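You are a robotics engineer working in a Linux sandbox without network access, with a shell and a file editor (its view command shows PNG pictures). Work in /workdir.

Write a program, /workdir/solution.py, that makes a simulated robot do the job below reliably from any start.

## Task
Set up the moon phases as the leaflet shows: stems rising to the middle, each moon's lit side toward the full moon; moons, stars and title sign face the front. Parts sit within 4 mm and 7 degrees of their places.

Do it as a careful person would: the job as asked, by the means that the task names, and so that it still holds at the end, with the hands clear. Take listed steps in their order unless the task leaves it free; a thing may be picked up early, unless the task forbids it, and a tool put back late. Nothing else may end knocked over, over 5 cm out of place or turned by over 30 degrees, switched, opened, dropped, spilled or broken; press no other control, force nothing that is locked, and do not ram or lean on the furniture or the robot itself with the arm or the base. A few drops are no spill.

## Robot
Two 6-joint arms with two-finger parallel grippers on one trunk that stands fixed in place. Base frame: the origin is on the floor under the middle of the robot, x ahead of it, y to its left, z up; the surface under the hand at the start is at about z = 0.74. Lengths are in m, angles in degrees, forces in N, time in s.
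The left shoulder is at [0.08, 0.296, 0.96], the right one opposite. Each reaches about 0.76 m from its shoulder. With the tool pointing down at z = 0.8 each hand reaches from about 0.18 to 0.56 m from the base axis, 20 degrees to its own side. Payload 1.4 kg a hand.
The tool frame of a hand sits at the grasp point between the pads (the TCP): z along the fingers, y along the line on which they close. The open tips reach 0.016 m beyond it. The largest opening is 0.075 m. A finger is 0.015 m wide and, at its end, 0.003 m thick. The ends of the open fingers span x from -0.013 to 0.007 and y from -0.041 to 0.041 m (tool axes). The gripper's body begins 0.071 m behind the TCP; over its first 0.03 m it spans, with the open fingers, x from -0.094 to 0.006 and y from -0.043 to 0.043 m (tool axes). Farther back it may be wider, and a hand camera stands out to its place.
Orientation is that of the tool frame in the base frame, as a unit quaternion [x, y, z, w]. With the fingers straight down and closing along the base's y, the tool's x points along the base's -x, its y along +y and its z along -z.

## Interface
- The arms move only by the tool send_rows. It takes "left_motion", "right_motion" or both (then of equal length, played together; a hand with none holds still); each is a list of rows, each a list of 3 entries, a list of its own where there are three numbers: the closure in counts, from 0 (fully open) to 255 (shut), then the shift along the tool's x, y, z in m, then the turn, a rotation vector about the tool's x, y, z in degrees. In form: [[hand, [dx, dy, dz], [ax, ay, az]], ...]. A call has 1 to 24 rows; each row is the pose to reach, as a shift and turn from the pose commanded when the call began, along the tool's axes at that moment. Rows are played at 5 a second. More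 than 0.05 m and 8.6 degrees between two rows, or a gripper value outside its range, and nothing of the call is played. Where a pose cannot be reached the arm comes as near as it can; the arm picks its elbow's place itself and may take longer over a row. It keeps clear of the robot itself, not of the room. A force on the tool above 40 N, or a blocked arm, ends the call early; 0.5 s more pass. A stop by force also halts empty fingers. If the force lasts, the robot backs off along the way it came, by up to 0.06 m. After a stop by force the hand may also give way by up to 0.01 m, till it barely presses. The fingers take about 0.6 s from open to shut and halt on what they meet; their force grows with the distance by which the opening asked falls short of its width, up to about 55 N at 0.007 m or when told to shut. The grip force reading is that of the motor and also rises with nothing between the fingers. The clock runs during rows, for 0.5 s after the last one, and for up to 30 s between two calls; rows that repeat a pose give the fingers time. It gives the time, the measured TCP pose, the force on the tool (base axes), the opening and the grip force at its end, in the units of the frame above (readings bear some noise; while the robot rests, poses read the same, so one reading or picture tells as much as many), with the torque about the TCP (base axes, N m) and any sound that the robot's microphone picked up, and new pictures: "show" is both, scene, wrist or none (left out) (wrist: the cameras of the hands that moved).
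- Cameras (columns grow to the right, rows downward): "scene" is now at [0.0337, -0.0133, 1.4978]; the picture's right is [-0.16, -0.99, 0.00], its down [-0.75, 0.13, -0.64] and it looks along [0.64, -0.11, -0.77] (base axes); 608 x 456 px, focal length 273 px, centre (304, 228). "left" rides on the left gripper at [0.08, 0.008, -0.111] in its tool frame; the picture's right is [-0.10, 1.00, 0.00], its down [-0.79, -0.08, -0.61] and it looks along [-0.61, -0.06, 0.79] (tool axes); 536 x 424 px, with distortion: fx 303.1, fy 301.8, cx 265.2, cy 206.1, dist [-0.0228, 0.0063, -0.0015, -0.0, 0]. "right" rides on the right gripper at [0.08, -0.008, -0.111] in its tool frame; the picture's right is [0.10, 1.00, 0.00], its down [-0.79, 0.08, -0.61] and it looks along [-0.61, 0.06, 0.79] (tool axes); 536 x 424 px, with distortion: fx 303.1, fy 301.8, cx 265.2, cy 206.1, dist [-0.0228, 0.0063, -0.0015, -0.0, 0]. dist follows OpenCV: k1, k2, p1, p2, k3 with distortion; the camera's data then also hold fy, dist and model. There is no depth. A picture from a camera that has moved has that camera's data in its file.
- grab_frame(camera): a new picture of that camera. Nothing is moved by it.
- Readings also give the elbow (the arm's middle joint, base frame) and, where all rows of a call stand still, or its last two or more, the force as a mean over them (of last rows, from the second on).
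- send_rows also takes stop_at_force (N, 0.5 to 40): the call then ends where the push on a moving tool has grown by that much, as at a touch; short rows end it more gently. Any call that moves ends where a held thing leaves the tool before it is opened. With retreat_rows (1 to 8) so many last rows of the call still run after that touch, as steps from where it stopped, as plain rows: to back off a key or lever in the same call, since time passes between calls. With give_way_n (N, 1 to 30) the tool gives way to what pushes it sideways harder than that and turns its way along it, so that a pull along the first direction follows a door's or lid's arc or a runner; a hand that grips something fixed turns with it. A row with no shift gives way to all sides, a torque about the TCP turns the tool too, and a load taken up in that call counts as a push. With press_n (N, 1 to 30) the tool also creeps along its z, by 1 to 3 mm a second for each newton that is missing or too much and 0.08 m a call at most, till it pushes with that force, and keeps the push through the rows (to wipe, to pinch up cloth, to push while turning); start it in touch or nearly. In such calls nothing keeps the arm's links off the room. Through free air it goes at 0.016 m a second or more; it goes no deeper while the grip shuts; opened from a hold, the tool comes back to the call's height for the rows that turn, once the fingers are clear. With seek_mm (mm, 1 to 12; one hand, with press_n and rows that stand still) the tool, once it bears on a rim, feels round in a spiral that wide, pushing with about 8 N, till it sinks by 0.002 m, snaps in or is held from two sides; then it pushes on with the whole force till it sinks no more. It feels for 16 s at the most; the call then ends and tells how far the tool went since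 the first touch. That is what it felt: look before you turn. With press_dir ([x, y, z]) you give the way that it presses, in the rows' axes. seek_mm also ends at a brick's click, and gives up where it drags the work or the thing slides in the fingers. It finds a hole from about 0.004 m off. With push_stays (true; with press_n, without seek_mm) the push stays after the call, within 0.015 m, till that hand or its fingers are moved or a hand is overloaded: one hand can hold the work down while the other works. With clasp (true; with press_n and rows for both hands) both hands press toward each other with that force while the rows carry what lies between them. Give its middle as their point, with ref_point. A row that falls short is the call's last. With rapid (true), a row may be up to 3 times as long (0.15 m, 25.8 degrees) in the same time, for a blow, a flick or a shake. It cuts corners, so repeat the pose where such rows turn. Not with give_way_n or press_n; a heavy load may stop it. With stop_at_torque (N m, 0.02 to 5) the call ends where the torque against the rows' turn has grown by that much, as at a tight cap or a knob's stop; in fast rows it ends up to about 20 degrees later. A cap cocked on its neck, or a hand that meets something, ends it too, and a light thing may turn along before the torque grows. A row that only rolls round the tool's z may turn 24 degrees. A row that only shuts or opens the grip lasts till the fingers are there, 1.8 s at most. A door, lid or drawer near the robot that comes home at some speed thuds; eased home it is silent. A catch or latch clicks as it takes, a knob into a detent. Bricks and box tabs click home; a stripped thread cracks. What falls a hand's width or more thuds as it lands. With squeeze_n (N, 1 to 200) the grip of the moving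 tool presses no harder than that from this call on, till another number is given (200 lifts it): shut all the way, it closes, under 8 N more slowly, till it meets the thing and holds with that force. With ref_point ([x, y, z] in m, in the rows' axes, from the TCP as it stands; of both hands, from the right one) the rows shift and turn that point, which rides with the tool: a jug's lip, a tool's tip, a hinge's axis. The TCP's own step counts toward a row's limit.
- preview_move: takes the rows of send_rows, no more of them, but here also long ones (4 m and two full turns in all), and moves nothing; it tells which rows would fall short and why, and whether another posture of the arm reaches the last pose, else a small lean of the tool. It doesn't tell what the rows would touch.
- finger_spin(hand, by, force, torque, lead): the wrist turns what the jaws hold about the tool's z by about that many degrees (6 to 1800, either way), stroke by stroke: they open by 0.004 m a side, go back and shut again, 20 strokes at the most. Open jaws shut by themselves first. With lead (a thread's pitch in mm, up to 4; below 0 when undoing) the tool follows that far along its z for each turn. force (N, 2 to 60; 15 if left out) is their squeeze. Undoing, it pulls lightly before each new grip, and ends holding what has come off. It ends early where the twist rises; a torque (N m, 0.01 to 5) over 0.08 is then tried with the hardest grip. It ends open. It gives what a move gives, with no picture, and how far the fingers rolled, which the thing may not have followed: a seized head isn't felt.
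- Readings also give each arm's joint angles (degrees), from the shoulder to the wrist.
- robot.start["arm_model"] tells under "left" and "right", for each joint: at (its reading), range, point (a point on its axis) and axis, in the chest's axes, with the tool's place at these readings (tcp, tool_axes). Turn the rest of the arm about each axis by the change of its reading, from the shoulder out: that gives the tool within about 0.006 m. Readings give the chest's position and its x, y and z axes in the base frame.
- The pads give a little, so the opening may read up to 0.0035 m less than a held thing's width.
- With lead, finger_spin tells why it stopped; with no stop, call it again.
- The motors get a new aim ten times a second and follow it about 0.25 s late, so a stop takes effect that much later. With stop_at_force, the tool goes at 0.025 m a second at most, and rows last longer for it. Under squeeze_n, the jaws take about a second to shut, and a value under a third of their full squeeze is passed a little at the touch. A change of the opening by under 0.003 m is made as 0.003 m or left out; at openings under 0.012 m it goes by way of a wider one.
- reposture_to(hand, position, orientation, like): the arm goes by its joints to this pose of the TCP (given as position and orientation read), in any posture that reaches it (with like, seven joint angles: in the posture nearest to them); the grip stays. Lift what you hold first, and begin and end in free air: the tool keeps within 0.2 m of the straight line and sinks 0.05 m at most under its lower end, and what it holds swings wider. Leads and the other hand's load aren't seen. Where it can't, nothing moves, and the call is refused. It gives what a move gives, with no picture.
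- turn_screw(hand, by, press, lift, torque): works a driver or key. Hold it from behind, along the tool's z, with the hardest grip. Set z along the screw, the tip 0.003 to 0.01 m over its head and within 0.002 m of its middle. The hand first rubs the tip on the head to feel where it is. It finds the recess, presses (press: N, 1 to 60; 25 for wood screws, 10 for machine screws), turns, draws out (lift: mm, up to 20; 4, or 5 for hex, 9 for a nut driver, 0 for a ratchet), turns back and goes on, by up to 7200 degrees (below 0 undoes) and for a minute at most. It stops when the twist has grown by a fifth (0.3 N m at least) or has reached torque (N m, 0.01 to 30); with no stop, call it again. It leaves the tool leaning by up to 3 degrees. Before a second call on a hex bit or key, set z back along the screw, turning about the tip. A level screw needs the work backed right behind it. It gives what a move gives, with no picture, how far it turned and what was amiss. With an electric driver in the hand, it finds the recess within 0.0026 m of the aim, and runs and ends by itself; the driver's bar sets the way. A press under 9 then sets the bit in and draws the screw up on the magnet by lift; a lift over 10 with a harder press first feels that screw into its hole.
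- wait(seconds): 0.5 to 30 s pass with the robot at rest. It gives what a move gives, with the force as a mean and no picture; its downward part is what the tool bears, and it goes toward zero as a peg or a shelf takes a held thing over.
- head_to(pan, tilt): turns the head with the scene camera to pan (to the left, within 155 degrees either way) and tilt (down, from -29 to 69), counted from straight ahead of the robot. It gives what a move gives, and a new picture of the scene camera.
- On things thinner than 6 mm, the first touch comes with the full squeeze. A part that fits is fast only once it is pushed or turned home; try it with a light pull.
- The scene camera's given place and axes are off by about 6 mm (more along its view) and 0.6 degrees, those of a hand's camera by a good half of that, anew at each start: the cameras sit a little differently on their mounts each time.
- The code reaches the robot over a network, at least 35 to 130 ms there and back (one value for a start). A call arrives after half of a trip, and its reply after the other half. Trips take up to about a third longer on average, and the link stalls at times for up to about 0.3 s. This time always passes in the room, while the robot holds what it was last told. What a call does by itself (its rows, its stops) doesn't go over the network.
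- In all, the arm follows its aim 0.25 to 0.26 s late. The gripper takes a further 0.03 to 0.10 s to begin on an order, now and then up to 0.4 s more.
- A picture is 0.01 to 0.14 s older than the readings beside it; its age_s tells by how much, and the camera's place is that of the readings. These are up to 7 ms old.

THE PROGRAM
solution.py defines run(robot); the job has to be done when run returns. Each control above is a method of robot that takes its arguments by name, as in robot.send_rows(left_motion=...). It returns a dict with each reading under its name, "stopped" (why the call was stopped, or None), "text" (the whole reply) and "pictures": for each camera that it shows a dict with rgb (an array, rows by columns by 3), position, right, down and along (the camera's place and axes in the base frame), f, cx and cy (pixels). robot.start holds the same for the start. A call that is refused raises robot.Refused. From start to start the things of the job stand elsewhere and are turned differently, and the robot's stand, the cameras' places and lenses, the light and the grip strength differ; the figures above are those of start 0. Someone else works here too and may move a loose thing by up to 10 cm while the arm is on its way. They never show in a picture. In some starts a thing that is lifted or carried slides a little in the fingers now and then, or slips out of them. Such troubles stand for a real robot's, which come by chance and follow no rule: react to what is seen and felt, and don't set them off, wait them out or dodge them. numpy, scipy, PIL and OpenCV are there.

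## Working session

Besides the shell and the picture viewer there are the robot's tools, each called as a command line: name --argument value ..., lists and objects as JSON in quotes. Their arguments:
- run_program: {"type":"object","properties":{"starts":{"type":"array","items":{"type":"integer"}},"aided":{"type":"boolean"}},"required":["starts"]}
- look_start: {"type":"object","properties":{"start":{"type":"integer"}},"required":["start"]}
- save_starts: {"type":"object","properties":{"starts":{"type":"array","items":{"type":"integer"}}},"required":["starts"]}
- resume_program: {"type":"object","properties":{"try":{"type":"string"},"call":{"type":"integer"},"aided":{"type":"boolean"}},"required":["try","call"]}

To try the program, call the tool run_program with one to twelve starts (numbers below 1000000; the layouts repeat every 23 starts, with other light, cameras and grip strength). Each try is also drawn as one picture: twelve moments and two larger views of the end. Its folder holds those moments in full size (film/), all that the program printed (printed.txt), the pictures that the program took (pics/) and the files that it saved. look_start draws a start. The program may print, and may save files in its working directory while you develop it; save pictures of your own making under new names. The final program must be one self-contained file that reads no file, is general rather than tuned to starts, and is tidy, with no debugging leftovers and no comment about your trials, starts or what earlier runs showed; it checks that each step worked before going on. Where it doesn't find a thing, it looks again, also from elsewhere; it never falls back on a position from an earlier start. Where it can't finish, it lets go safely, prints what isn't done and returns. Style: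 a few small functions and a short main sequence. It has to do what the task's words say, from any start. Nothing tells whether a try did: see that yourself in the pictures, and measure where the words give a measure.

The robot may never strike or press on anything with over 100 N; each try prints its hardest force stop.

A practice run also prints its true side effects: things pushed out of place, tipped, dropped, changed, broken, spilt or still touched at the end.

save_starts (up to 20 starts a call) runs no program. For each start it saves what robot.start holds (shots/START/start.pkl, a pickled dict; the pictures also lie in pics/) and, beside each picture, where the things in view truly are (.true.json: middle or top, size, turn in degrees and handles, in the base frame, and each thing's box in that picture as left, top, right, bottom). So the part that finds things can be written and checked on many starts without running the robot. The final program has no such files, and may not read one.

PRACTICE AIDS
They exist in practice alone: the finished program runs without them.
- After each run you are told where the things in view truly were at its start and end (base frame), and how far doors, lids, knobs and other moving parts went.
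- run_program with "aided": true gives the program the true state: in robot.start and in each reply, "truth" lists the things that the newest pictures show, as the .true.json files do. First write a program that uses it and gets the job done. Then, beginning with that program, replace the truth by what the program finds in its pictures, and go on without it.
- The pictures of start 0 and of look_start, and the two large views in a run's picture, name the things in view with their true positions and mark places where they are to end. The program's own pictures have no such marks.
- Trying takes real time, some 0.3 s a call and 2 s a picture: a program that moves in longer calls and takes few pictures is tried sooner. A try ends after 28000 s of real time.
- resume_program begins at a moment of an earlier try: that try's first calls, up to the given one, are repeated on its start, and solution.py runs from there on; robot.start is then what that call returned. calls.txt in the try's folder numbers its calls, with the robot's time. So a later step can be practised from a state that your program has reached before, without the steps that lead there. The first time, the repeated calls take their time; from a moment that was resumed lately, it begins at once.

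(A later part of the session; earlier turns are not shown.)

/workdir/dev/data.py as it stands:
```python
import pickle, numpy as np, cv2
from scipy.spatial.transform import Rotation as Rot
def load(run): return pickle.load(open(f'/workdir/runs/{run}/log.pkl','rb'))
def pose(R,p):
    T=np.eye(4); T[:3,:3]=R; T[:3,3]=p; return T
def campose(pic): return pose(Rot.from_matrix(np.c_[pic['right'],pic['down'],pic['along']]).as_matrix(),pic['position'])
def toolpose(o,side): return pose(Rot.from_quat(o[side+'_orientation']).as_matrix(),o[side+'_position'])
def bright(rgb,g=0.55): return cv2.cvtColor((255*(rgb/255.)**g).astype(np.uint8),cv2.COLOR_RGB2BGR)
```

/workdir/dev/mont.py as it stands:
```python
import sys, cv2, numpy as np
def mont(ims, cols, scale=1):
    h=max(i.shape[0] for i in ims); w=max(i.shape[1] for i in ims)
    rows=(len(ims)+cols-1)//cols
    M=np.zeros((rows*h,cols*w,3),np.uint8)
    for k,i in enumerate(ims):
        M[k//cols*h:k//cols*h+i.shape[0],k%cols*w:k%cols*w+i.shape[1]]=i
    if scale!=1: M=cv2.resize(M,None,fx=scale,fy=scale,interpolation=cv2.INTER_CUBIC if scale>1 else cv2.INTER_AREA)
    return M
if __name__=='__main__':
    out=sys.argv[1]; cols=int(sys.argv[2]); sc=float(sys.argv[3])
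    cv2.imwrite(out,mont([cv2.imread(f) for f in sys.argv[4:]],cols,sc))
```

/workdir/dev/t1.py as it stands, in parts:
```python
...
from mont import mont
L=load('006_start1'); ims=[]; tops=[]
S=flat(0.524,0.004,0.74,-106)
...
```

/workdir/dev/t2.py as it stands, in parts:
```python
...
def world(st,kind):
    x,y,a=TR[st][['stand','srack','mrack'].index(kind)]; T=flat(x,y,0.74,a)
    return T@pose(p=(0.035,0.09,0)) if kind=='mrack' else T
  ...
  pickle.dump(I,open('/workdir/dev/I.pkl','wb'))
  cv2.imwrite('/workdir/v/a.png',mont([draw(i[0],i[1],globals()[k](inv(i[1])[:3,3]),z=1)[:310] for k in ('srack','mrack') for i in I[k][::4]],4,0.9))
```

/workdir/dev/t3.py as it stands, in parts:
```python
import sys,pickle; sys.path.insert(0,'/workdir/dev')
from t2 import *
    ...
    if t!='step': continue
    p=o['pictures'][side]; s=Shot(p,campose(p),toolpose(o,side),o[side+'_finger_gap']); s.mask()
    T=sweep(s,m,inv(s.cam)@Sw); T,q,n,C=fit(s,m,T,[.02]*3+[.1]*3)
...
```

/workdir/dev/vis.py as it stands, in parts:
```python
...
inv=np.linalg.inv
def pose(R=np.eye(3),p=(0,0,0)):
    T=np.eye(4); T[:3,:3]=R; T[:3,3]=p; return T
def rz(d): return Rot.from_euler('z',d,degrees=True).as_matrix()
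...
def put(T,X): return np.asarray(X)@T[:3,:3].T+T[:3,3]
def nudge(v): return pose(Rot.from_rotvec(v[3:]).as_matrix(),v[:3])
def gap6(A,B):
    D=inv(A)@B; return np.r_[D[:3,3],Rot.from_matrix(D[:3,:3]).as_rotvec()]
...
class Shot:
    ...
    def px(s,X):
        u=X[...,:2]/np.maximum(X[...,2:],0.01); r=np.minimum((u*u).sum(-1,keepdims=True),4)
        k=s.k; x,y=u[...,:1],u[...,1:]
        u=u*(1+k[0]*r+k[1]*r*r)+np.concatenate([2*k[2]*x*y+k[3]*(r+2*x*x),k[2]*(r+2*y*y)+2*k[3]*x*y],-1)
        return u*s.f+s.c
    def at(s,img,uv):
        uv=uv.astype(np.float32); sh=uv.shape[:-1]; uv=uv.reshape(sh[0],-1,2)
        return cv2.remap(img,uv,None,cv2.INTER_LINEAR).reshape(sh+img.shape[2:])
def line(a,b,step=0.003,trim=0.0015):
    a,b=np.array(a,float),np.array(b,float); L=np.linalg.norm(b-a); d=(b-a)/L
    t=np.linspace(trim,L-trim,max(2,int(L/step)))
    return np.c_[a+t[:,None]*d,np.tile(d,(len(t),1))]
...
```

View /workdir/start0/pics/000_scene.png

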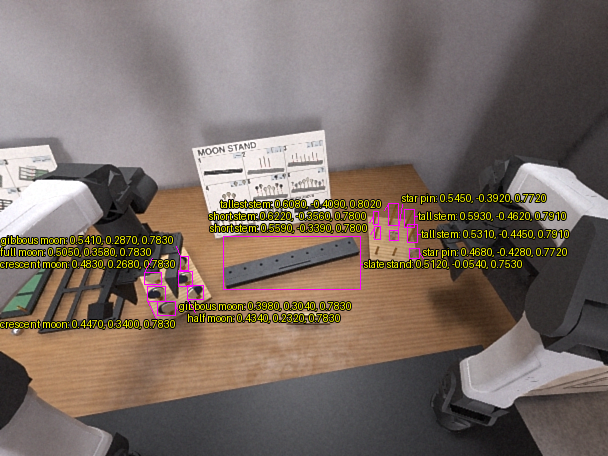

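```bash
cd /workdir; cat > dev/top.py <<'E'
import sys,pickle; sys.path.insert(0,'/workdir/dev')
from vis import *
from data import campose
from mont import mont
def top(s,z=0.755,res=0.003):
    X,Y=np.meshgrid(np.arange(0.80,0.12,-res),np.arange(0.6,-0.6,-res),indexing='ij')
    uv=s.px(put(inv(s.cam),np.stack([X,Y,0*X+z],-1)))
    return s.at(s.rgb,uv)
if __name__=='__main__':
  ims=[]
  for st in map(int,sys.argv[1:]):
    o=pickle.load(open(f'/workdir/shots/{st}/start.pkl','rb')); p=o['pictures']['scene']
    im=cv2.cvtColor(top(Shot(p,campose(p))),cv2.COLOR_RGB2BGR)
    for x in (0.3,0.4,0.5,0.6): cv2.line(im,(0,int((0.8-x)/0.003)),(8,int((0.8-x)/0.003)),(0,255,0))
    cv2.putText(im,str(st),(3,14),0,0.5,(0,255,255),1); ims.append(im)
  cv2.imwrite('/workdir/v/a.png',mont(ims,4,1))
E
python dev/top.py $(seq 0 22)
```

```text
(no output)
```

View /workdir/v/a.png

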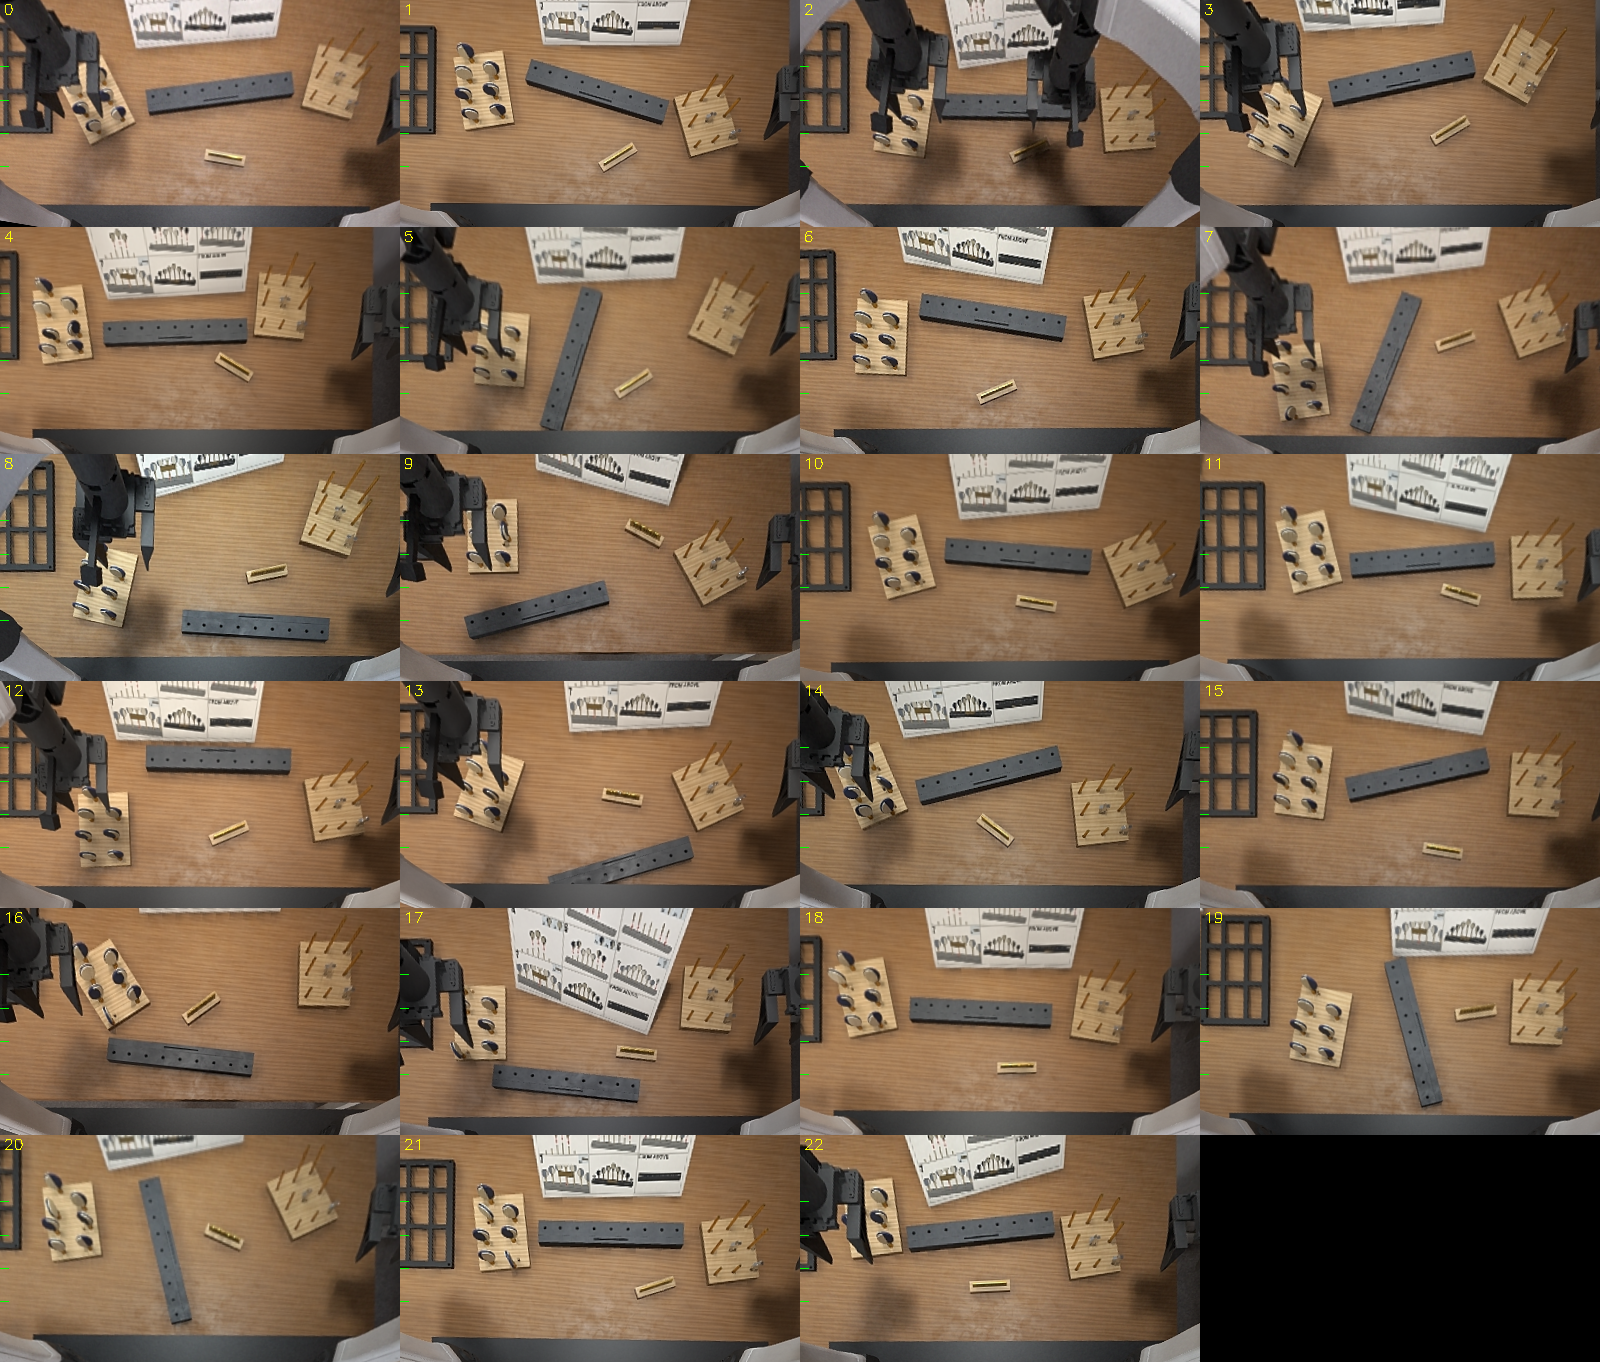

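```bash
cd /workdir; python - <<'E'
import pickle,numpy as np
o=pickle.load(open('shots/0/start.pkl','rb'))
for s in ('left','right'):
    for k,v in o['arm_model'][s].items(): print(s,k,v)
print({k:v for k,v in o.items() if k not in('pictures','arm_model','text')})
for st in (1,5,9,13):
    o=pickle.load(open(f'shots/{st}/start.pkl','rb')); print(o['chest position'],o['chest axes'],o['head pan, tilt'],o['pictures']['scene']['position'])
print({k:v for k,v in o['pictures']['left'].items() if k!='rgb'})
E
cat shots/1/pics/000_scene.true.json | head -c 1500; cat runs/008_start1/printed.txt | tail -12
```

```text
left at [12.32, 8.12, 0.0, 91.13, 80.51, 90.25, 12.31]
left range [[-148.0, 173.0], [-88.0, 118.0], [0.0, 0.0], [2.0, 175.0], [-88.0, 88.0], [2.0, 178.0], [-118.0, 118.0]]
left point [[0.06, 0.3, -0.0409], [0.0795, 0.2957, 0.0], [0.0795, 0.2957, 0.0], [0.116, 0.2878, 0.2614], [0.3617, 0.2341, 0.2812], [0.4006, 0.2256, 0.2073], [0.3621, 0.2342, 0.1719]]
left axis [[0.0, 0.0, -1.0], [0.2133, 0.977, 0.0], [0.0, 0.0, 0.0], [0.2133, 0.977, 0.0], [0.2133, 0.977, 0.0], [0.977, -0.2133, 0.0041], [-0.005, -0.0033, 1.0]]
left slides [False, False, False, False, False, False, False]
left tcp [0.3188, 0.2346, 0.0407]
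left tool_axes [[-1.0, 0.0001, -0.005], [0.0001, 1.0, 0.0033], [0.005, 0.0033, -1.0]]
right at [-25.28, 5.37, 0.0, 102.99, 71.28, 90.69, -25.13]
right range [[-148.0, 173.0], [-88.0, 118.0], [0.0, 0.0], [2.0, 175.0], [-88.0, 88.0], [2.0, 178.0], [-118.0, 118.0]]
right point [[0.06, -0.3, -0.0409], [0.0781, -0.3085, 0.0], [0.0781, -0.3085, 0.0], [0.1005, -0.3191, 0.2628], [0.3278, -0.4265, 0.2426], [0.3639, -0.4435, 0.1688], [0.3282, -0.4272, 0.1333]]
right axis [[0.0, 0.0, 1.0], [0.4271, 0.9042, 0.0], [0.0, 0.0, 0.0], [0.4271, 0.9042, 0.0], [0.4271, 0.9042, 0.0], [-0.9042, 0.4271, -0.0062], [0.0005, -0.0136, -0.9999]]
right slides [False, False, False, False, False, False, False]
right tcp [0.2843, -0.4288, 0.0023]
right tool_axes [[-1.0, 0.0027, -0.0005], [0.0027, 0.9999, -0.0136], [0.0005, -0.0136, -0.9999]]
{'stopped': None, 'clock': 0.0, 'left_position': [0.3189, 0.2347, 1.0006], 'left_orientation': [0.0, 1.0, 0.002, 0.003], 'left_ft_force': [-0.1, 0.6, 0.5], 'left_moment': [0.02, -0.02, -0.02], 'left_finger_gap': 0.075, 'left_finger_force': 0.2, 'left_joint angles': [12.3, 8.1, 0.0, 91.1, 80.5, 90.2, 12.3], 'left_elbow': [0.1161, 0.2879, 1.221], 'right_position': [0.2843, -0.4287, 0.9622], 'right_orientation': [0.002, 1.0, -0.007, 0.0], 'right_ft_force': [0.3, 0.0, -0.2], 'right_moment': [-0.03, -0.03, 0.02], 'right_finger_gap': 0.075, 'right_finger_force': 0.1, 'right_joint angles': [-25.3, 5.4, 0.0, 103.0, 71.3, 90.7, -25.1], 'right_elbow': [0.1, -0.3191, 1.2229], 'chest position': [0.0001, -0.0002, 0.9601], 'chest axes': [[1.0, 0.0, 0.0], [0.0, 1.0, 0.0], [0.0, 0.0, 1.0]], 'head pan, tilt': [-9.5, 49.9]}
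[-0.0, -0.0, 0.96] [[1.0, 0.0, 0.0], [0.0, 1.0, 0.0], [0.0, 0.0, 1.0]] [-0.5, 56.1] [ 2.8300e-02 -7.0000e-04  1.4894e+00]
[0.0001, 0.0001, 0.9599] [[1.0, 0.0004, 0.0], [-0.0004, 1.0, 0.0], [0.0, 0.0, 1.0]] [-12.3, 59.1] [ 0.0231 -0.0151  1.4856]
[0.0, -0.0001, 0.9599] [[1.0, 0.0004, 0.0], [-0.0004, 1.0, 0.0], [0.0, 0.0, 1.0]] [1.1, 60.1] [2.3400e-02 1.3000e-03 1.4843e+00]
[-0.0, -0.0, 0.9599] [[1.0, 0.0, 0.0], [0.0, 1.0, 0.0], [0.0, 0.0, 1.0]] [-2.6, 65.1] [ 0.0169 -0.0028  1.4785]
{'position': array([0.2392, 0.2389, 1.1215]), 'right': array([ 0.0999,  0.995 , -0.0038]), 'down': array([ 0.7869, -0.0768,  0.6123]), 'along': array([ 0.609 , -0.0641, -0.7907]), 'f': 303.1, 'cx': 265.2, 'cy': 206.1, 'fy': 301.8, 'dist': array([-0.0228,  0.0063, -0.0015, -0.    ,  0.    ]), 'model': 'radial', 'age_s': 0.052}
{"time_s": 0.0, "things": [{"name": "slate stand", "centre": [0.524, 0.004, 0.753], "size": [0.43, 0.064, 0.026], "yaw": -106.0, "tilt": 0, "foot_top_z": [0.74, 0.766], "box": [225, 201, 376, 258]}, {"name": "shortest stem", "centre": [0.377, -0.344, 0.769], "size": [0.008, 0.008, 0.05], "yaw": 106.0, "tilt": 0, "foot_top_z": [0.744, 0.794], "box": [431, 267, 440, 276]}, {"name": "crescent moon", "centre": [0.504, 0.308, 0.783], "size": [0.044, 0.014, 0.059], "yaw": -81.0, "tilt": 0, "foot_top_z": [0.754, 0.813], "box": [179, 220, 196, 236]}, {"name": "short stem", "centre": [0.424, -0.273, 0.78], "size": [0.008, 0.008, 0.072], "yaw": 106.0, "tilt": 0, "foot_top_z": [0.744, 0.816], "box": [401, 246, 410, 260]}, {"name": "half moon", "centre": [0.614, 0.382, 0.783], "size": [0.044, 0.014, 0.059], "yaw": 99.0, "tilt": 0, "foot_top_z": [0.754, 0.813], "box": [162, 190, 178, 205]}, {"name": "tall stem", "centre": [0.517, -0.361, 0.791], "size": [0.008, 0.008, 0.094], "yaw": 106.0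, "tilt": 0, "foot_top_z": [0.744, 0.838], "box": [426, 212, 439, 231]}, {"name": "gibbous moon", "centre": [0.434, 0.368, 0.783], "size": [0.044, 0.014, 0.059], "yaw": -81.0, "tilt": 0, "foot_top_z": [0.754, 0.813], "box": [150, 243, 169, 258]}, {"name": "tallest stem", "centre": [0.502, -0.308, 0.802], "size": [0.008, 0.008, 0.116], "yaw": 106.0, "tilt": 0, "foot_top_z": [0.744, 0.86], "box": [408, 211, 423, 236]}, {"name": "full moon", "centre": [0.552, 0.387, 0.783], "size": [0.044, 0.014, 0.059], "ya[-0.3 -0.5 -1.1]
right t 48.7 cmd [ 0.42 -0.1   0.9 ] err mm [ 0.7 -1.4 -4.2] rot [-0.02  0.6   0.23] F [0.0, -0.6, -0.2] gap 0.0751 None
["right hand out of reach, approached as far as the arm can: row 10 (row 10: the arm can't take that pose from this posture; short by 0.011 m and 5.0 degrees)"]
right t 51.2 cmd [0.55 0.   0.85] err mm [-30.6 -24.9   9.3] rot [ -2.2    1.73 -20.62] F [-1.4, -0.5, -1.6] gap 0.0163 None
{'name': 'slate stand', 'centre': [0.524, 0.004, 0.753], 'size': [0.43, 0.064, 0.026], 'yaw': -106.0, 'tilt': 0, 'foot_top_z': [0.74, 0.766]}
{'name': 'star pin', 'centre': [0.439, -0.326, 0.772], 'size': [0.03, 0.008, 0.056], 'yaw': -74.0, 'tilt': 0, 'foot_top_z': [0.744, 0.8]}
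{'name': 'title sign', 'centre': [0.33, -0.059, 0.76], 'size': [0.1, 0.004, 0.028], 'yaw': -58.0, 'tilt': 0, 'foot_top_z': [0.746, 0.774]}
{'name': 'stem rack', 'centre': [0.442, -0.326, 0.749], 'size': [0.15, 0.185, 0.018], 'yaw': -74.0, 'tilt': 0, 'foot_top_z': [0.74, 0.758]}
{'name': 'slotted block', 'centre': [0.33, -0.059, 0.747], 'size': [0.12, 0.032, 0.014], 'yaw': -58.0, 'tilt': 0, 'foot_top_z': [0.74, 0.754]}
{'name': 'moon rack', 'centre': [0.528, 0.348, 0.752], 'size': [0.15, 0.22, 0.025], 'yaw': -81.0, 'tilt': 0, 'foot_top_z': [0.74, 0.765]}
{'name': 'glazing grid', 'centre': [0.56, 0.6, 0.746], 'size': [0.323, 0.202, 0.013], 'yaw': -180.0, 'tilt': 0, 'foot_top_z': [0.74, 0.753]}
{'name': 'leaflet', 'centre': [0.773, -0.037, 0.873], 'size': [0.42, 0.193, 0.265], 'yaw': -89.0, 'tilt': 0, 'foot_top_z': [0.74, 1.005]}
```

```bash
cd /workdir; cat > dev/k2.py <<'E'
import numpy as np
from vis import *
def rx(d): return Rot.from_euler('x',d,degrees=True).as_matrix()
def ry(d): return Rot.from_euler('y',d,degrees=True).as_matrix()
def tool_pose(sign,q):
    T=pose(rz(q[0]),(0.06,0.3*sign,0.96))@pose(ry(q[1]),(0.02,0,0))@pose(ry(q[2]),(0,0,0.264))@pose(ry(q[3]),(-0.06,0,0.245))
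    return T@pose(rx(q[4]),(0,0,0.074))@pose(rz(q[5]))@pose(p=(0.044,0,0.1662))
def joints(sign,T):
    R=T[...,:3,:3]; J=T[...,:3,3]+R@[-0.044,0,-0.1662]-[0.06,0.3*sign,0.96]
    a=np.arctan2(J[...,1],J[...,0]); c,s=np.cos(a),np.sin(a); z=R[...,2]
    pitch=np.arctan2(z[...,0]*c+z[...,1]*s,z[...,2])%(2*np.pi); side=np.arcsin(np.clip(z[...,0]*s-z[...,1]*c,-1,1))
    e=np.stack([np.cos(pitch)*c,np.cos(pitch)*s,-np.sin(pitch)],-1)
    roll=np.arctan2(-(R[...,1]*e).sum(-1),(R[...,0]*e).sum(-1))
    r=np.hypot(J[...,0],J[...,1])-0.02-0.074*np.sin(pitch); h=J[...,2]-0.074*np.cos(pitch)
    l1,l2=0.264,np.hypot(0.245,0.06); bend=np.arccos(np.clip((r*r+h*h-l1*l1-l2*l2)/(2*l1*l2),-1,1))
    sh=np.arctan2(r,h)-np.arctan2(l2*np.sin(bend),l1+l2*np.cos(bend)); el=bend+np.arctan2(0.06,0.245)
    return np.degrees(np.stack([a,sh,el,pitch-sh-el,side,roll],-1))
E
cat > dev/t4.py <<'E'
import sys,pickle; sys.path.insert(0,'/workdir/dev')
from k2 import *
from t2 import world
from scipy.optimize import least_squares
np.set_printoptions(suppress=True,precision=2,linewidth=160)
I,par=pickle.load(open('/workdir/dev/I2.pkl','rb'))
for st in (1,2,4,10):
  for side,sg in (('left',1),('right',-1)):
    D=[(i[0],i[1],k,i[4]) for k in I for i in I[k] if i[2]==st and i[3]==side and i[5]>0.65]
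    Q=[joints(sg,d[0].tool) for d in D]
    if st==1: print(Q[0],D[0][3],gap6(tool_pose(sg,Q[0]),D[0][0].tool)*1000)
    def res(v,sag):
        out=[]
        for (s,T,k,_),q in zip(D,Q):
            T0=tool_pose(sg,q); a=np.radians(q); 
            t1=0.264*np.sin(a[1]); t2=0.25*np.sin(a[1]+a[2]-0.24); t3=0.2*np.sin(a[1]+a[2]+a[3])
            dq=v[:6]+sag*np.array([0,v[9]*(1.5*t1+t2+.5*t3),v[10]*(t2+.5*t3),v[11]*t3,0,0])
            cam=tool_pose(sg,q+dq)@pose(p=v[6:9]/1000)@inv(s.tool)@s.cam
            e=gap6(cam,world(st,k)@inv(T)); 
            # error at the tcp
            M=inv(s.cam)@s.tool; e=gap6(cam@M,world(st,k)@inv(T)@M)
            out+=[*(e[:3]*1000),*(np.degrees(e[3:])*3)]
        return np.r_[out,v[:6]/3,v[6:9]/3,v[9:]/10]
    for sag in (0,1):
        r=least_squares(res,np.zeros(12),args=(sag,),loss='soft_l1'); f=r.fun[:-12].reshape(-1,6)
        print(st,side,len(D),'raw',np.sqrt((res(np.zeros(12),0)[:-12].reshape(-1,6)**2).mean(0)).round(1),'rms',np.sqrt((f**2).mean(0)).round(1),r.x.round(1))
E
python dev/t4.py
```

```text
[-31.34  52.46  62.37  36.63   3.71   6.79] [31.3, 52.5, 0.0, 62.4, 36.6, 86.3, -6.8] [-0. -0. -0.  0.  0.  0.]
1 left 19 raw [1.7 3.2 5.4 3.7 3.9 1.6] rms [1.4 1.9 1.8 1.3 3.  1.3] [-0.6 -1.   1.8 -1.9 -1.3 -0.8  1.7 -0.5 -4.1  0.   0.   0. ]
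1 left 19 raw [1.7 3.2 5.4 3.7 3.9 1.6] rms [1.5 1.9 1.6 1.4 2.8 1.3] [ -0.6  -0.9   4.5  -2.   -1.3  -0.9   2.6  -0.7  -3.    0.1 -11.8   9.9]
[ 18.24  24.38 106.85  19.18   8.78  15.91] [18.2, 24.4, 0.0, 106.9, 19.2, 98.8, 15.9] [-0. -0.  0.  0. -0.  0.]
1 right 18 raw [2.4 4.6 3.8 5.3 5.8 4.6] rms [1.  2.  2.1 1.6 1.9 0.6] [-1.2  1.1 -0.8  1.1 -2.2 -2.6 -4.   0.9 -0.8  0.   0.   0. ]
1 right 18 raw [2.4 4.6 3.8 5.3 5.8 4.6] rms [1.  2.  2.1 1.5 1.9 0.6] [-1.2  1.  -0.3  1.1 -2.2 -2.6 -3.6  1.   0.4  0.1 -2.6  4.9]
2 left 17 raw [ 3.8  4.7  3.6  6.3  7.2 12.8] rms [3.1 4.3 1.8 4.  3.8 1.6] [-0.1  1.1 -0.4  1.  -1.5  4.  -4.2 -5.1 -2.2  0.   0.   0. ]
2 left 17 raw [ 3.8  4.7  3.6  6.3  7.2 12.8] rms [3.1 4.3 1.7 4.  3.8 1.6] [-0.1  1.9 -2.1  1.1 -1.5  4.  -4.3 -4.8 -2.9 -1.3  6.4 -3.5]
2 right 20 raw [4.1 1.1 1.5 3.  3.  1.2] rms [1.2 1.1 1.3 2.  2.1 1.1] [-0.1 -0.4  1.2 -1.6 -0.6 -0.1 -3.7  0.2 -1.8  0.   0.   0. ]
2 right 20 raw [4.1 1.1 1.5 3.  3.  1.2] rms [1.  1.1 1.2 1.8 1.8 1.1] [-0.2 -2.2  2.2 -1.7 -0.7 -0.1 -3.4  0.4  1.9  2.6 -3.5  7.7]
4 left 19 raw [2.3 2.2 2.3 1.5 3.4 1.1] rms [0.8 1.7 1.7 0.9 2.  0.8] [-0.4  1.2 -1.   0.4 -0.6 -0.3  1.4 -0.2 -3.   0.   0.   0. ]
4 left 19 raw [2.3 2.2 2.3 1.5 3.4 1.1] rms [0.9 1.7 1.7 0.9 2.  0.8] [-0.4  1.1 -0.3  0.4 -0.6 -0.3  1.5 -0.2 -2.8  0.3 -2.8  1.6]
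4 right 19 raw [3.4 1.8 7.3 3.7 5.4 3. ] rms [1.4 1.7 1.7 2.2 2.3 1.5] [ 0.4 -1.4  2.3 -2.6  1.   1.1  5.2 -0.3 -6.6  0.   0.   0. ]
4 right 19 raw [3.4 1.8 7.3 3.7 5.4 3. ] rms [1.3 1.5 1.4 2.3 2.3 1.5] [ 0.3 -3.   0.9 -2.4  0.9  1.1  4.5  0.1 -6.1  2.6  6.1 -5. ]
10 left 17 raw [4.2 4.6 6.9 7.2 8.6 1.4] rms [1.9 2.  1.9 1.2 2.1 0.6] [-1.6 -1.9  3.2 -3.9 -3.  -1.4  7.2  1.8 -5.1  0.   0.   0. ]
10 left 17 raw [4.2 4.6 6.9 7.2 8.6 1.4] rms [1.7 1.9 2.3 1.1 1.8 0.5] [-1.5 -3.9  2.8 -3.7 -2.9 -1.3  8.   0.8 -0.4  2.5  1.4  5.7]
10 right 20 raw [ 5.7  2.3  5.2  6.1  2.5 10. ] rms [1.8 1.3 1.5 2.1 2.6 1.1] [-1.1 -0.2  0.9 -1.2 -2.2  2.4  4.9 -1.7 -6.7  0.   0.   0. ]
10 right 20 raw [ 5.7  2.3  5.2  6.1  2.5 10. ] rms [1.5 1.3 1.6 2.1 2.6 1.1] [-1.1 -0.8  1.1 -1.1 -2.2  2.4  5.6 -1.8 -5.   0.9 -1.4  4.5]
```

```bash
cd /workdir; cat > dev/t5.py <<'E'
import sys,pickle; sys.path.insert(0,'/workdir/dev')
from top import *
ims=[]
for st in (1,10,11,15,18,21,24,1004):
    o=pickle.load(open(f'/workdir/shots/{st}/start.pkl','rb')); p=o['pictures']['scene']
    s=Shot(p,campose(p)); t=top(s); L=np.log(cv2.GaussianBlur(t.astype(np.float32),(0,0),0.8)+8)
    F=np.stack([L.mean(2),L[...,1]-L[...,0],L[...,2]-L[...,1]],-1); F-=np.median(F[50:190,80:320].reshape(-1,3),0)
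    ims+=[cv2.cvtColor(t,cv2.COLOR_RGB2BGR)]+[cv2.cvtColor(np.clip(100+F[...,i]*k,0,255).astype(np.uint8),cv2.COLOR_GRAY2BGR) for i,k in enumerate((200,500,300))]
cv2.imwrite('/workdir/v/a.png',mont(ims,4,0.8))
E
python dev/t5.py
```

```text
(no output)
```

View /workdir/v/a.png

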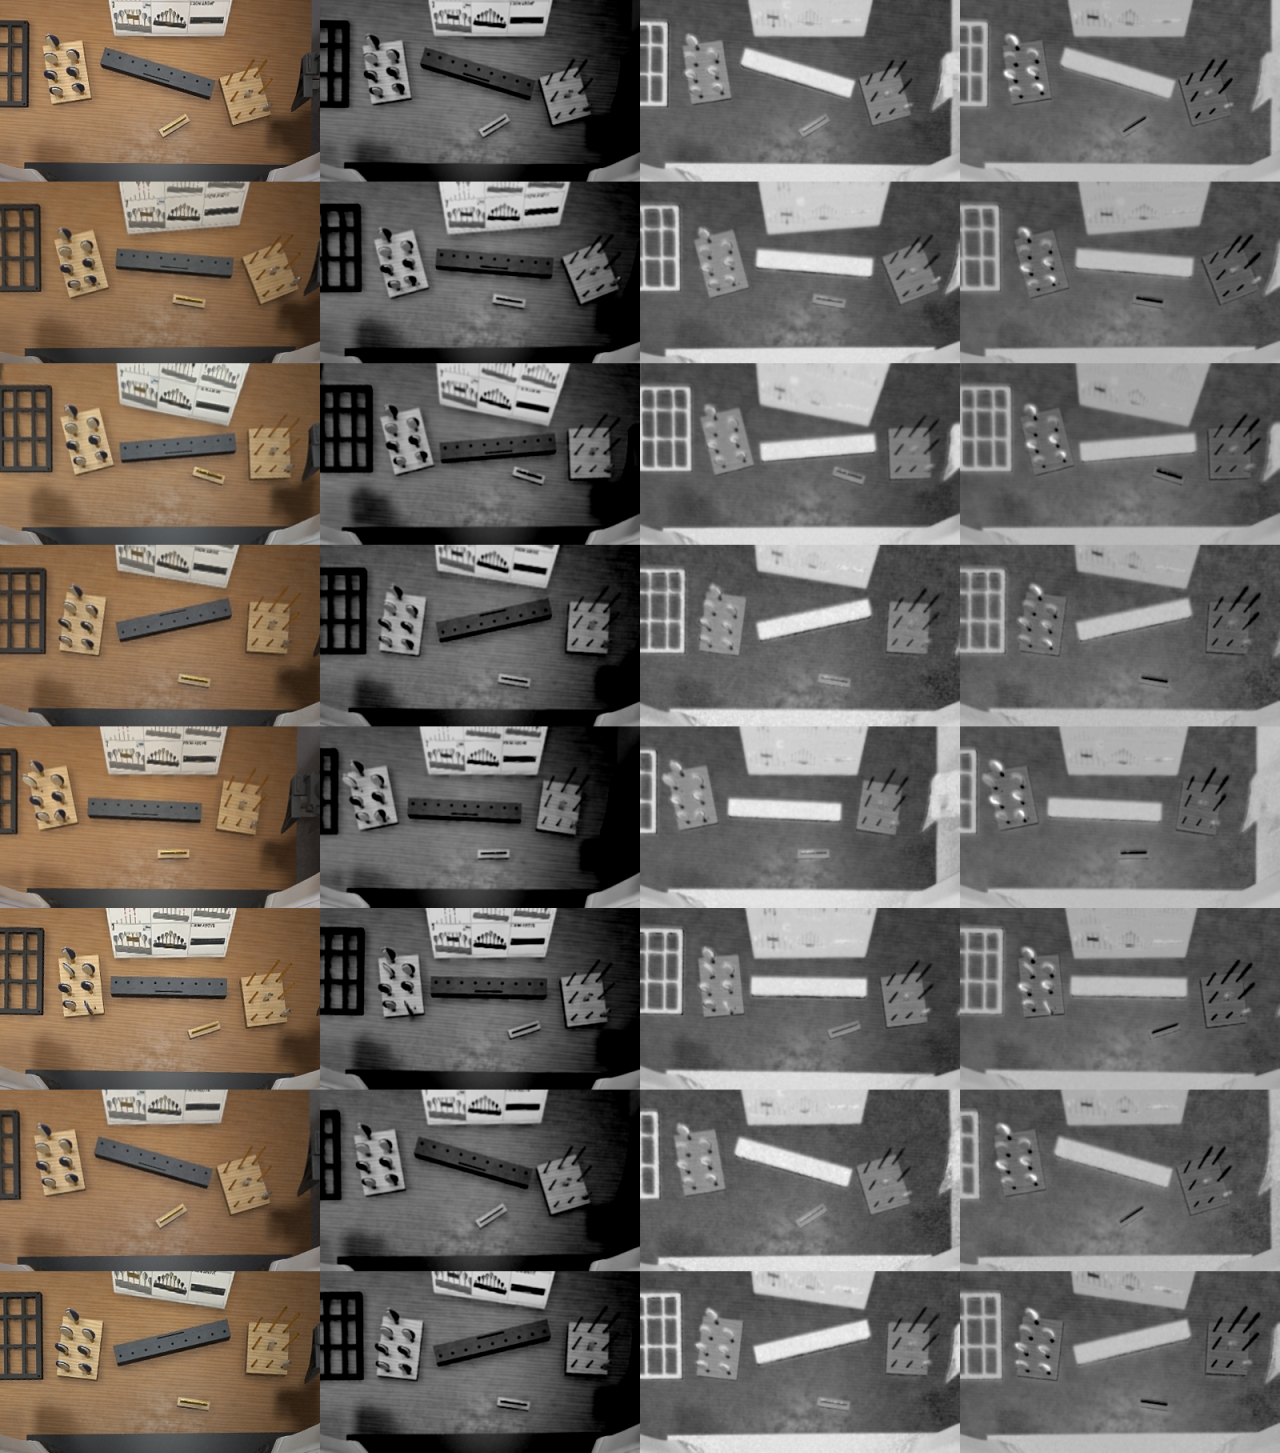

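```bash
cd /workdir; cat > solution.py <<'E'
import sys; sys.path.insert(0,'/workdir/dev')
from k2 import *
np.set_printoptions(suppress=True,precision=2,linewidth=160)
def hand(yaw,tilt,p): return pose(rz(yaw)@np.diag([-1.,1,-1])@ry(-tilt),p)
class Arm:
    def __init__(s,robot,side):
        s.r=robot; s.side=side; s.sg=1 if side=='left' else -1; s.read(robot.start); s.cmd=s.at
    def read(s,o): s.o=o; s.at=pose(Rot.from_quat(o[s.side+'_orientation']).as_matrix(),o[s.side+'_position'])
    def play(s,Ts,**kw):
        for i in range(0,len(Ts),20):
            rows=[[0,list(v[:3]),list(np.degrees(v[3:]))] for v in [gap6(s.cmd,T) for T in Ts[i:i+20]]]
            s.read(s.r.send_rows(**{s.side+'_motion':rows},**kw)); s.cmd=Ts[i:i+20][-1]
    def travel(s,T):
        a,b=joints(s.sg,s.cmd),joints(s.sg,T); n=int(abs(a-b).max()/3.5)+2
        s.play([tool_pose(s.sg,a+(b-a)*k/n) for k in range(1,n+1)])
    def err(s): return np.r_[(s.at[:3,3]-s.cmd[:3,3])*1000,Rot.from_matrix(s.at[:3,:3]@s.cmd[:3,:3].T).as_rotvec(degrees=True)]
def up(T,h): return pose(p=(0,0,h))@T
def run(robot):
    A=Arm(robot,'right'); L=Arm(robot,'left'); rng=np.random.default_rng(0)
    L.travel(tool_pose(1,[70,-10,100,80,0,0]))
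    for T0 in (hand(40,25,(0.42,0.0,0.88)),hand(45,40,(0.45,0.17,0.86))):
        A.travel(up(T0,0.02)); print('q',joints(-1,T0))
        for method in ('plain','consistent','dither','dither2'):
            E=[];D=[]
            for k in range(7):
                T=T0@nudge(np.r_[rng.uniform(-.003,.003,3),rng.uniform(-.015,.015,3)]); q=joints(-1,T)
                s=np.sign(joints(-1,up(T,0.002))-q); s[[0,4,5]]=1
                if method=='plain': Ts=[up(T,0.012)]*2+[up(T,0.006),T,T]
                if method=='consistent': Ts=[tool_pose(-1,q+s*np.array([1,1.5,1.5,2,2,2])*f) for f in (1,1,0.6,0.3,0,0)]
                if method=='dither': Ts=[tool_pose(-1,q+s*np.array([.7,1,1,2,2,2])*f) for f in (1,-.85,.7,-.55,.4,-.25,.1,0)]
                if method=='dither2': Ts=[tool_pose(-1,q+s*np.array([.7,1,1,2,2,2])*f) for f in (1,1,-.7,-.7,.5,.5,-.3,-.3,.15,.15,0)]
                A.play(Ts); e=A.err(); E.append(e); d=[]
                for j in (1,2):
                    A.play([up(T,-0.01*(j-1)-0.0033*i) for i in (1,2,3,3)]); d+=list((A.err()-e)[:3])
                D.append(d)
            print(method,'mean',np.mean(E,0),'sd',np.std(E,0)); print('   drift',np.mean(D,0),np.std(D,0),joints(-1,A.at)-joints(-1,A.cmd))
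E
```

```text
(no output)
```

run_program --starts '[1]' --aided true

```text
start 1: the program ran to its end; ended at 277 s after 171 calls; force stops 0; side effects: none; picture: runs/009_start1/film.png
truly, at the start (base frame, m): slate stand middle [0.524, 0.004, 0.753], turned -106.0 degrees; shortest stem middle [0.377, -0.344, 0.769], turned 106.0 degrees; crescent moon middle [0.504, 0.308, 0.783], turned -81.0 degrees; short stem middle [0.424, -0.273, 0.78], turned 106.0 degrees; half moon middle [0.614, 0.382, 0.783], turned 99.0 degrees; tall stem middle [0.517, -0.361, 0.791], turned 106.0 degrees; gibbous moon middle [0.434, 0.368, 0.783], turned -81.0 degrees; tallest stem middle [0.502, -0.308, 0.802], turned 106.0 degrees; full moon middle [0.552, 0.387, 0.783], turned -81.0 degrees; tall stem middle [0.455, -0.379, 0.791], turned 106.0 degrees; gibbous moon middle [0.565, 0.308, 0.783], turned 99.0 degrees; short stem middle [0.486, -0.255, 0.78], turned 106.0 degrees; half moon middle [0.447, 0.289, 0.783], turned 99.0 degrees; shortest stem middle [0.361, -0.292, 0.769], turned 106.0 degrees; crescent moon middle [0.491, 0.387, 0.783], turned -81.0 degrees; star pin middle [0.392, -0.397, 0.772], turned -74.0 degrees
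truly, at the end (base frame, m): slate stand middle [0.524, 0.004, 0.753], turned -106.0 degrees; shortest stem middle [0.377, -0.344, 0.769], turned 106.0 degrees; crescent moon middle [0.504, 0.308, 0.783], turned -81.0 degrees; half moon middle [0.614, 0.382, 0.783], turned 99.0 degrees; tall stem middle [0.517, -0.361, 0.791], turned 106.0 degrees; gibbous moon middle [0.434, 0.368, 0.783], turned -81.0 degrees; tallest stem middle [0.502, -0.308, 0.802], turned 106.0 degrees; full moon middle [0.552, 0.387, 0.783], turned -81.0 degrees; tall stem middle [0.455, -0.379, 0.791], turned 106.0 degrees; gibbous moon middle [0.565, 0.308, 0.783], turned 99.0 degrees; half moon middle [0.447, 0.289, 0.783], turned 99.0 degrees; crescent moon middle [0.491, 0.387, 0.783], turned -81.0 degrees; star pin middle [0.392, -0.397, 0.772], turned -74.0 degrees; star pin middle [0.439, -0.326, 0.772], turned -74.0 degrees; title sign middle [0.33, -0.059, 0.76], turned -58.0 degrees; moon rack middle [0.528, 0.348, 0.752], turned -81.0 degrees
q [39.79 32.89 85.89 36.21 -0.09 -0.19]
plain mean [ 0.83  0.03  1.89 -0.   -0.15  0.07] sd [0.72 0.67 0.8  0.13 0.25 0.16]
   drift [-0.04  0.14  1.89  0.07  0.3   1.81] [0.48 0.49 0.88 0.51 0.55 0.9 ] [ 0.05 -0.41 -0.16  0.19  0.41  0.03]
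consistent mean [-0.23  0.86  3.91  0.18 -0.49 -0.1 ] sd [0.44 0.39 0.44 0.14 0.18 0.1 ]
   drift [ 0.39  0.06  0.2   0.4  -0.13  0.  ] [0.55 0.43 0.45 0.44 0.49 0.74] [ 0.18 -0.3  -0.43  0.54  0.32 -0.04]
dither mean [-0.49 -0.66 -0.43 -0.08  0.09  0.05] sd [0.34 0.23 0.63 0.14 0.07 0.11]
   drift [0.9  1.1  4.29 1.09 1.1  4.29] [0.42 0.32 0.87 0.43 0.23 0.47] [ 0.1  -0.42 -0.02  0.05  0.26  0.13]
dither2 mean [-0.35 -0.74 -1.34 -0.14  0.09  0.02] sd [0.67 0.53 1.18 0.09 0.17 0.11]
   drift [1.29 1.07 5.31 1.24 1.   5.2 ] [0.86 0.55 1.47 0.78 0.38 1.27] [-0.02 -0.45 -0.14  0.16  0.1  -0.18]
q [51.04 56.62 54.61 28.92  3.88  4.63]
plain mean [ 0.2   0.04  1.84  0.06 -0.1   0.08] sd [0.78 0.75 3.33 0.3  0.24 0.2 ]
   drift [0.01 0.3  2.04 0.04 0.64 3.74] [0.64 0.59 2.36 0.63 0.65 3.45] [ 0.12 -0.5  -0.22  0.39  0.1  -0.18]
consistent mean [-1.12  1.49  5.4   0.38 -0.36 -0.1 ] sd [0.36 0.35 0.81 0.13 0.13 0.11]
   drift [ 0.09 -0.06 -0.41  0.16  0.06 -0.21] [0.32 0.24 1.2  0.24 0.14 1.05] [ 0.21 -0.64  0.2  -0.09  0.3   0.4 ]
dither mean [-0.98  0.13  0.22 -0.09  0.01  0.09] sd [0.54 0.32 1.38 0.11 0.09 0.09]
   drift [0.61 0.66 4.93 0.73 0.69 4.57] [0.65 0.73 1.49 0.41 0.6  1.26] [ 0.07 -0.28 -0.5   0.7   0.13  0.09]
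dither2 mean [-0.8   0.27 -0.47 -0.04  0.    0.06] sd [0.71 0.52 1.33 0.13 0.16 0.13]
   drift [0.44 0.3  4.56 0.8  0.6  5.79] [0.71 0.56 1.87 1.02 0.58 1.51] [ 0.09 -0.51 -0.19  0.31  0.12  0.14]
```

```bash
cd /workdir; cat > dev/t6.py <<'E'
import sys,pickle; sys.path.insert(0,'/workdir/dev')
from data import *
from mont import mont
for run in ('006_start1','006_start2','006_start4','006_start10','008_start1'):
    print(run,[(i,t,s[0],np.round(o[s+'_position'],2).tolist()) for i,(t,s,o) in enumerate(load(run)) if t in('tray','x','side') and (run=='006_start1' or t!='tray')])
L=load('006_start1'); ims=[]
for i,(t,s,o) in enumerate(L):
    if t=='tray' and len(ims)<99:
        im=cv2.rotate(bright(o['pictures'][s]['rgb'],0.8)[:320],cv2.ROTATE_180); cv2.putText(im,str(i),(3,14),0,0.5,(0,255,255),1); ims.append(im)
cv2.imwrite('/workdir/v/a.png',mont(ims[:12],3,1))
E
python dev/t6.py
```

```text
006_start1 [(16, 'tray', 'l', [0.48, 0.34, 0.87]), (17, 'tray', 'l', [0.51, 0.3, 0.87]), (18, 'tray', 'l', [0.5, 0.37, 0.85]), (19, 'tray', 'l', [0.47, 0.37, 0.88]), (20, 'tray', 'l', [0.5, 0.27, 0.85]), (21, 'tray', 'l', [0.49, 0.3, 0.86]), (22, 'tray', 'l', [0.59, 0.32, 0.85]), (23, 'tray', 'l', [0.5, 0.34, 0.85]), (40, 'tray', 'r', [0.46, -0.26, 0.9]), (41, 'tray', 'r', [0.42, -0.29, 0.92]), (42, 'tray', 'r', [0.42, -0.27, 0.9]), (43, 'tray', 'r', [0.45, -0.28, 0.91]), (44, 'tray', 'r', [0.43, -0.35, 0.9]), (45, 'tray', 'r', [0.5, -0.25, 0.92]), (46, 'tray', 'r', [0.46, -0.32, 0.93]), (47, 'tray', 'r', [0.41, -0.32, 0.93])]
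006_start2 []
006_start4 []
006_start10 []
008_start1 [(0, 'x', 'l', [0.2, 0.5, 0.95]), (1, 'x', 'r', [0.36, -0.34, 0.93]), (2, 'x', 'r', [0.33, -0.08, 0.88]), (3, 'x', 'l', [0.45, 0.34, 0.9]), (35, 'side', 'l', [0.4, 0.06, 0.84])]
```

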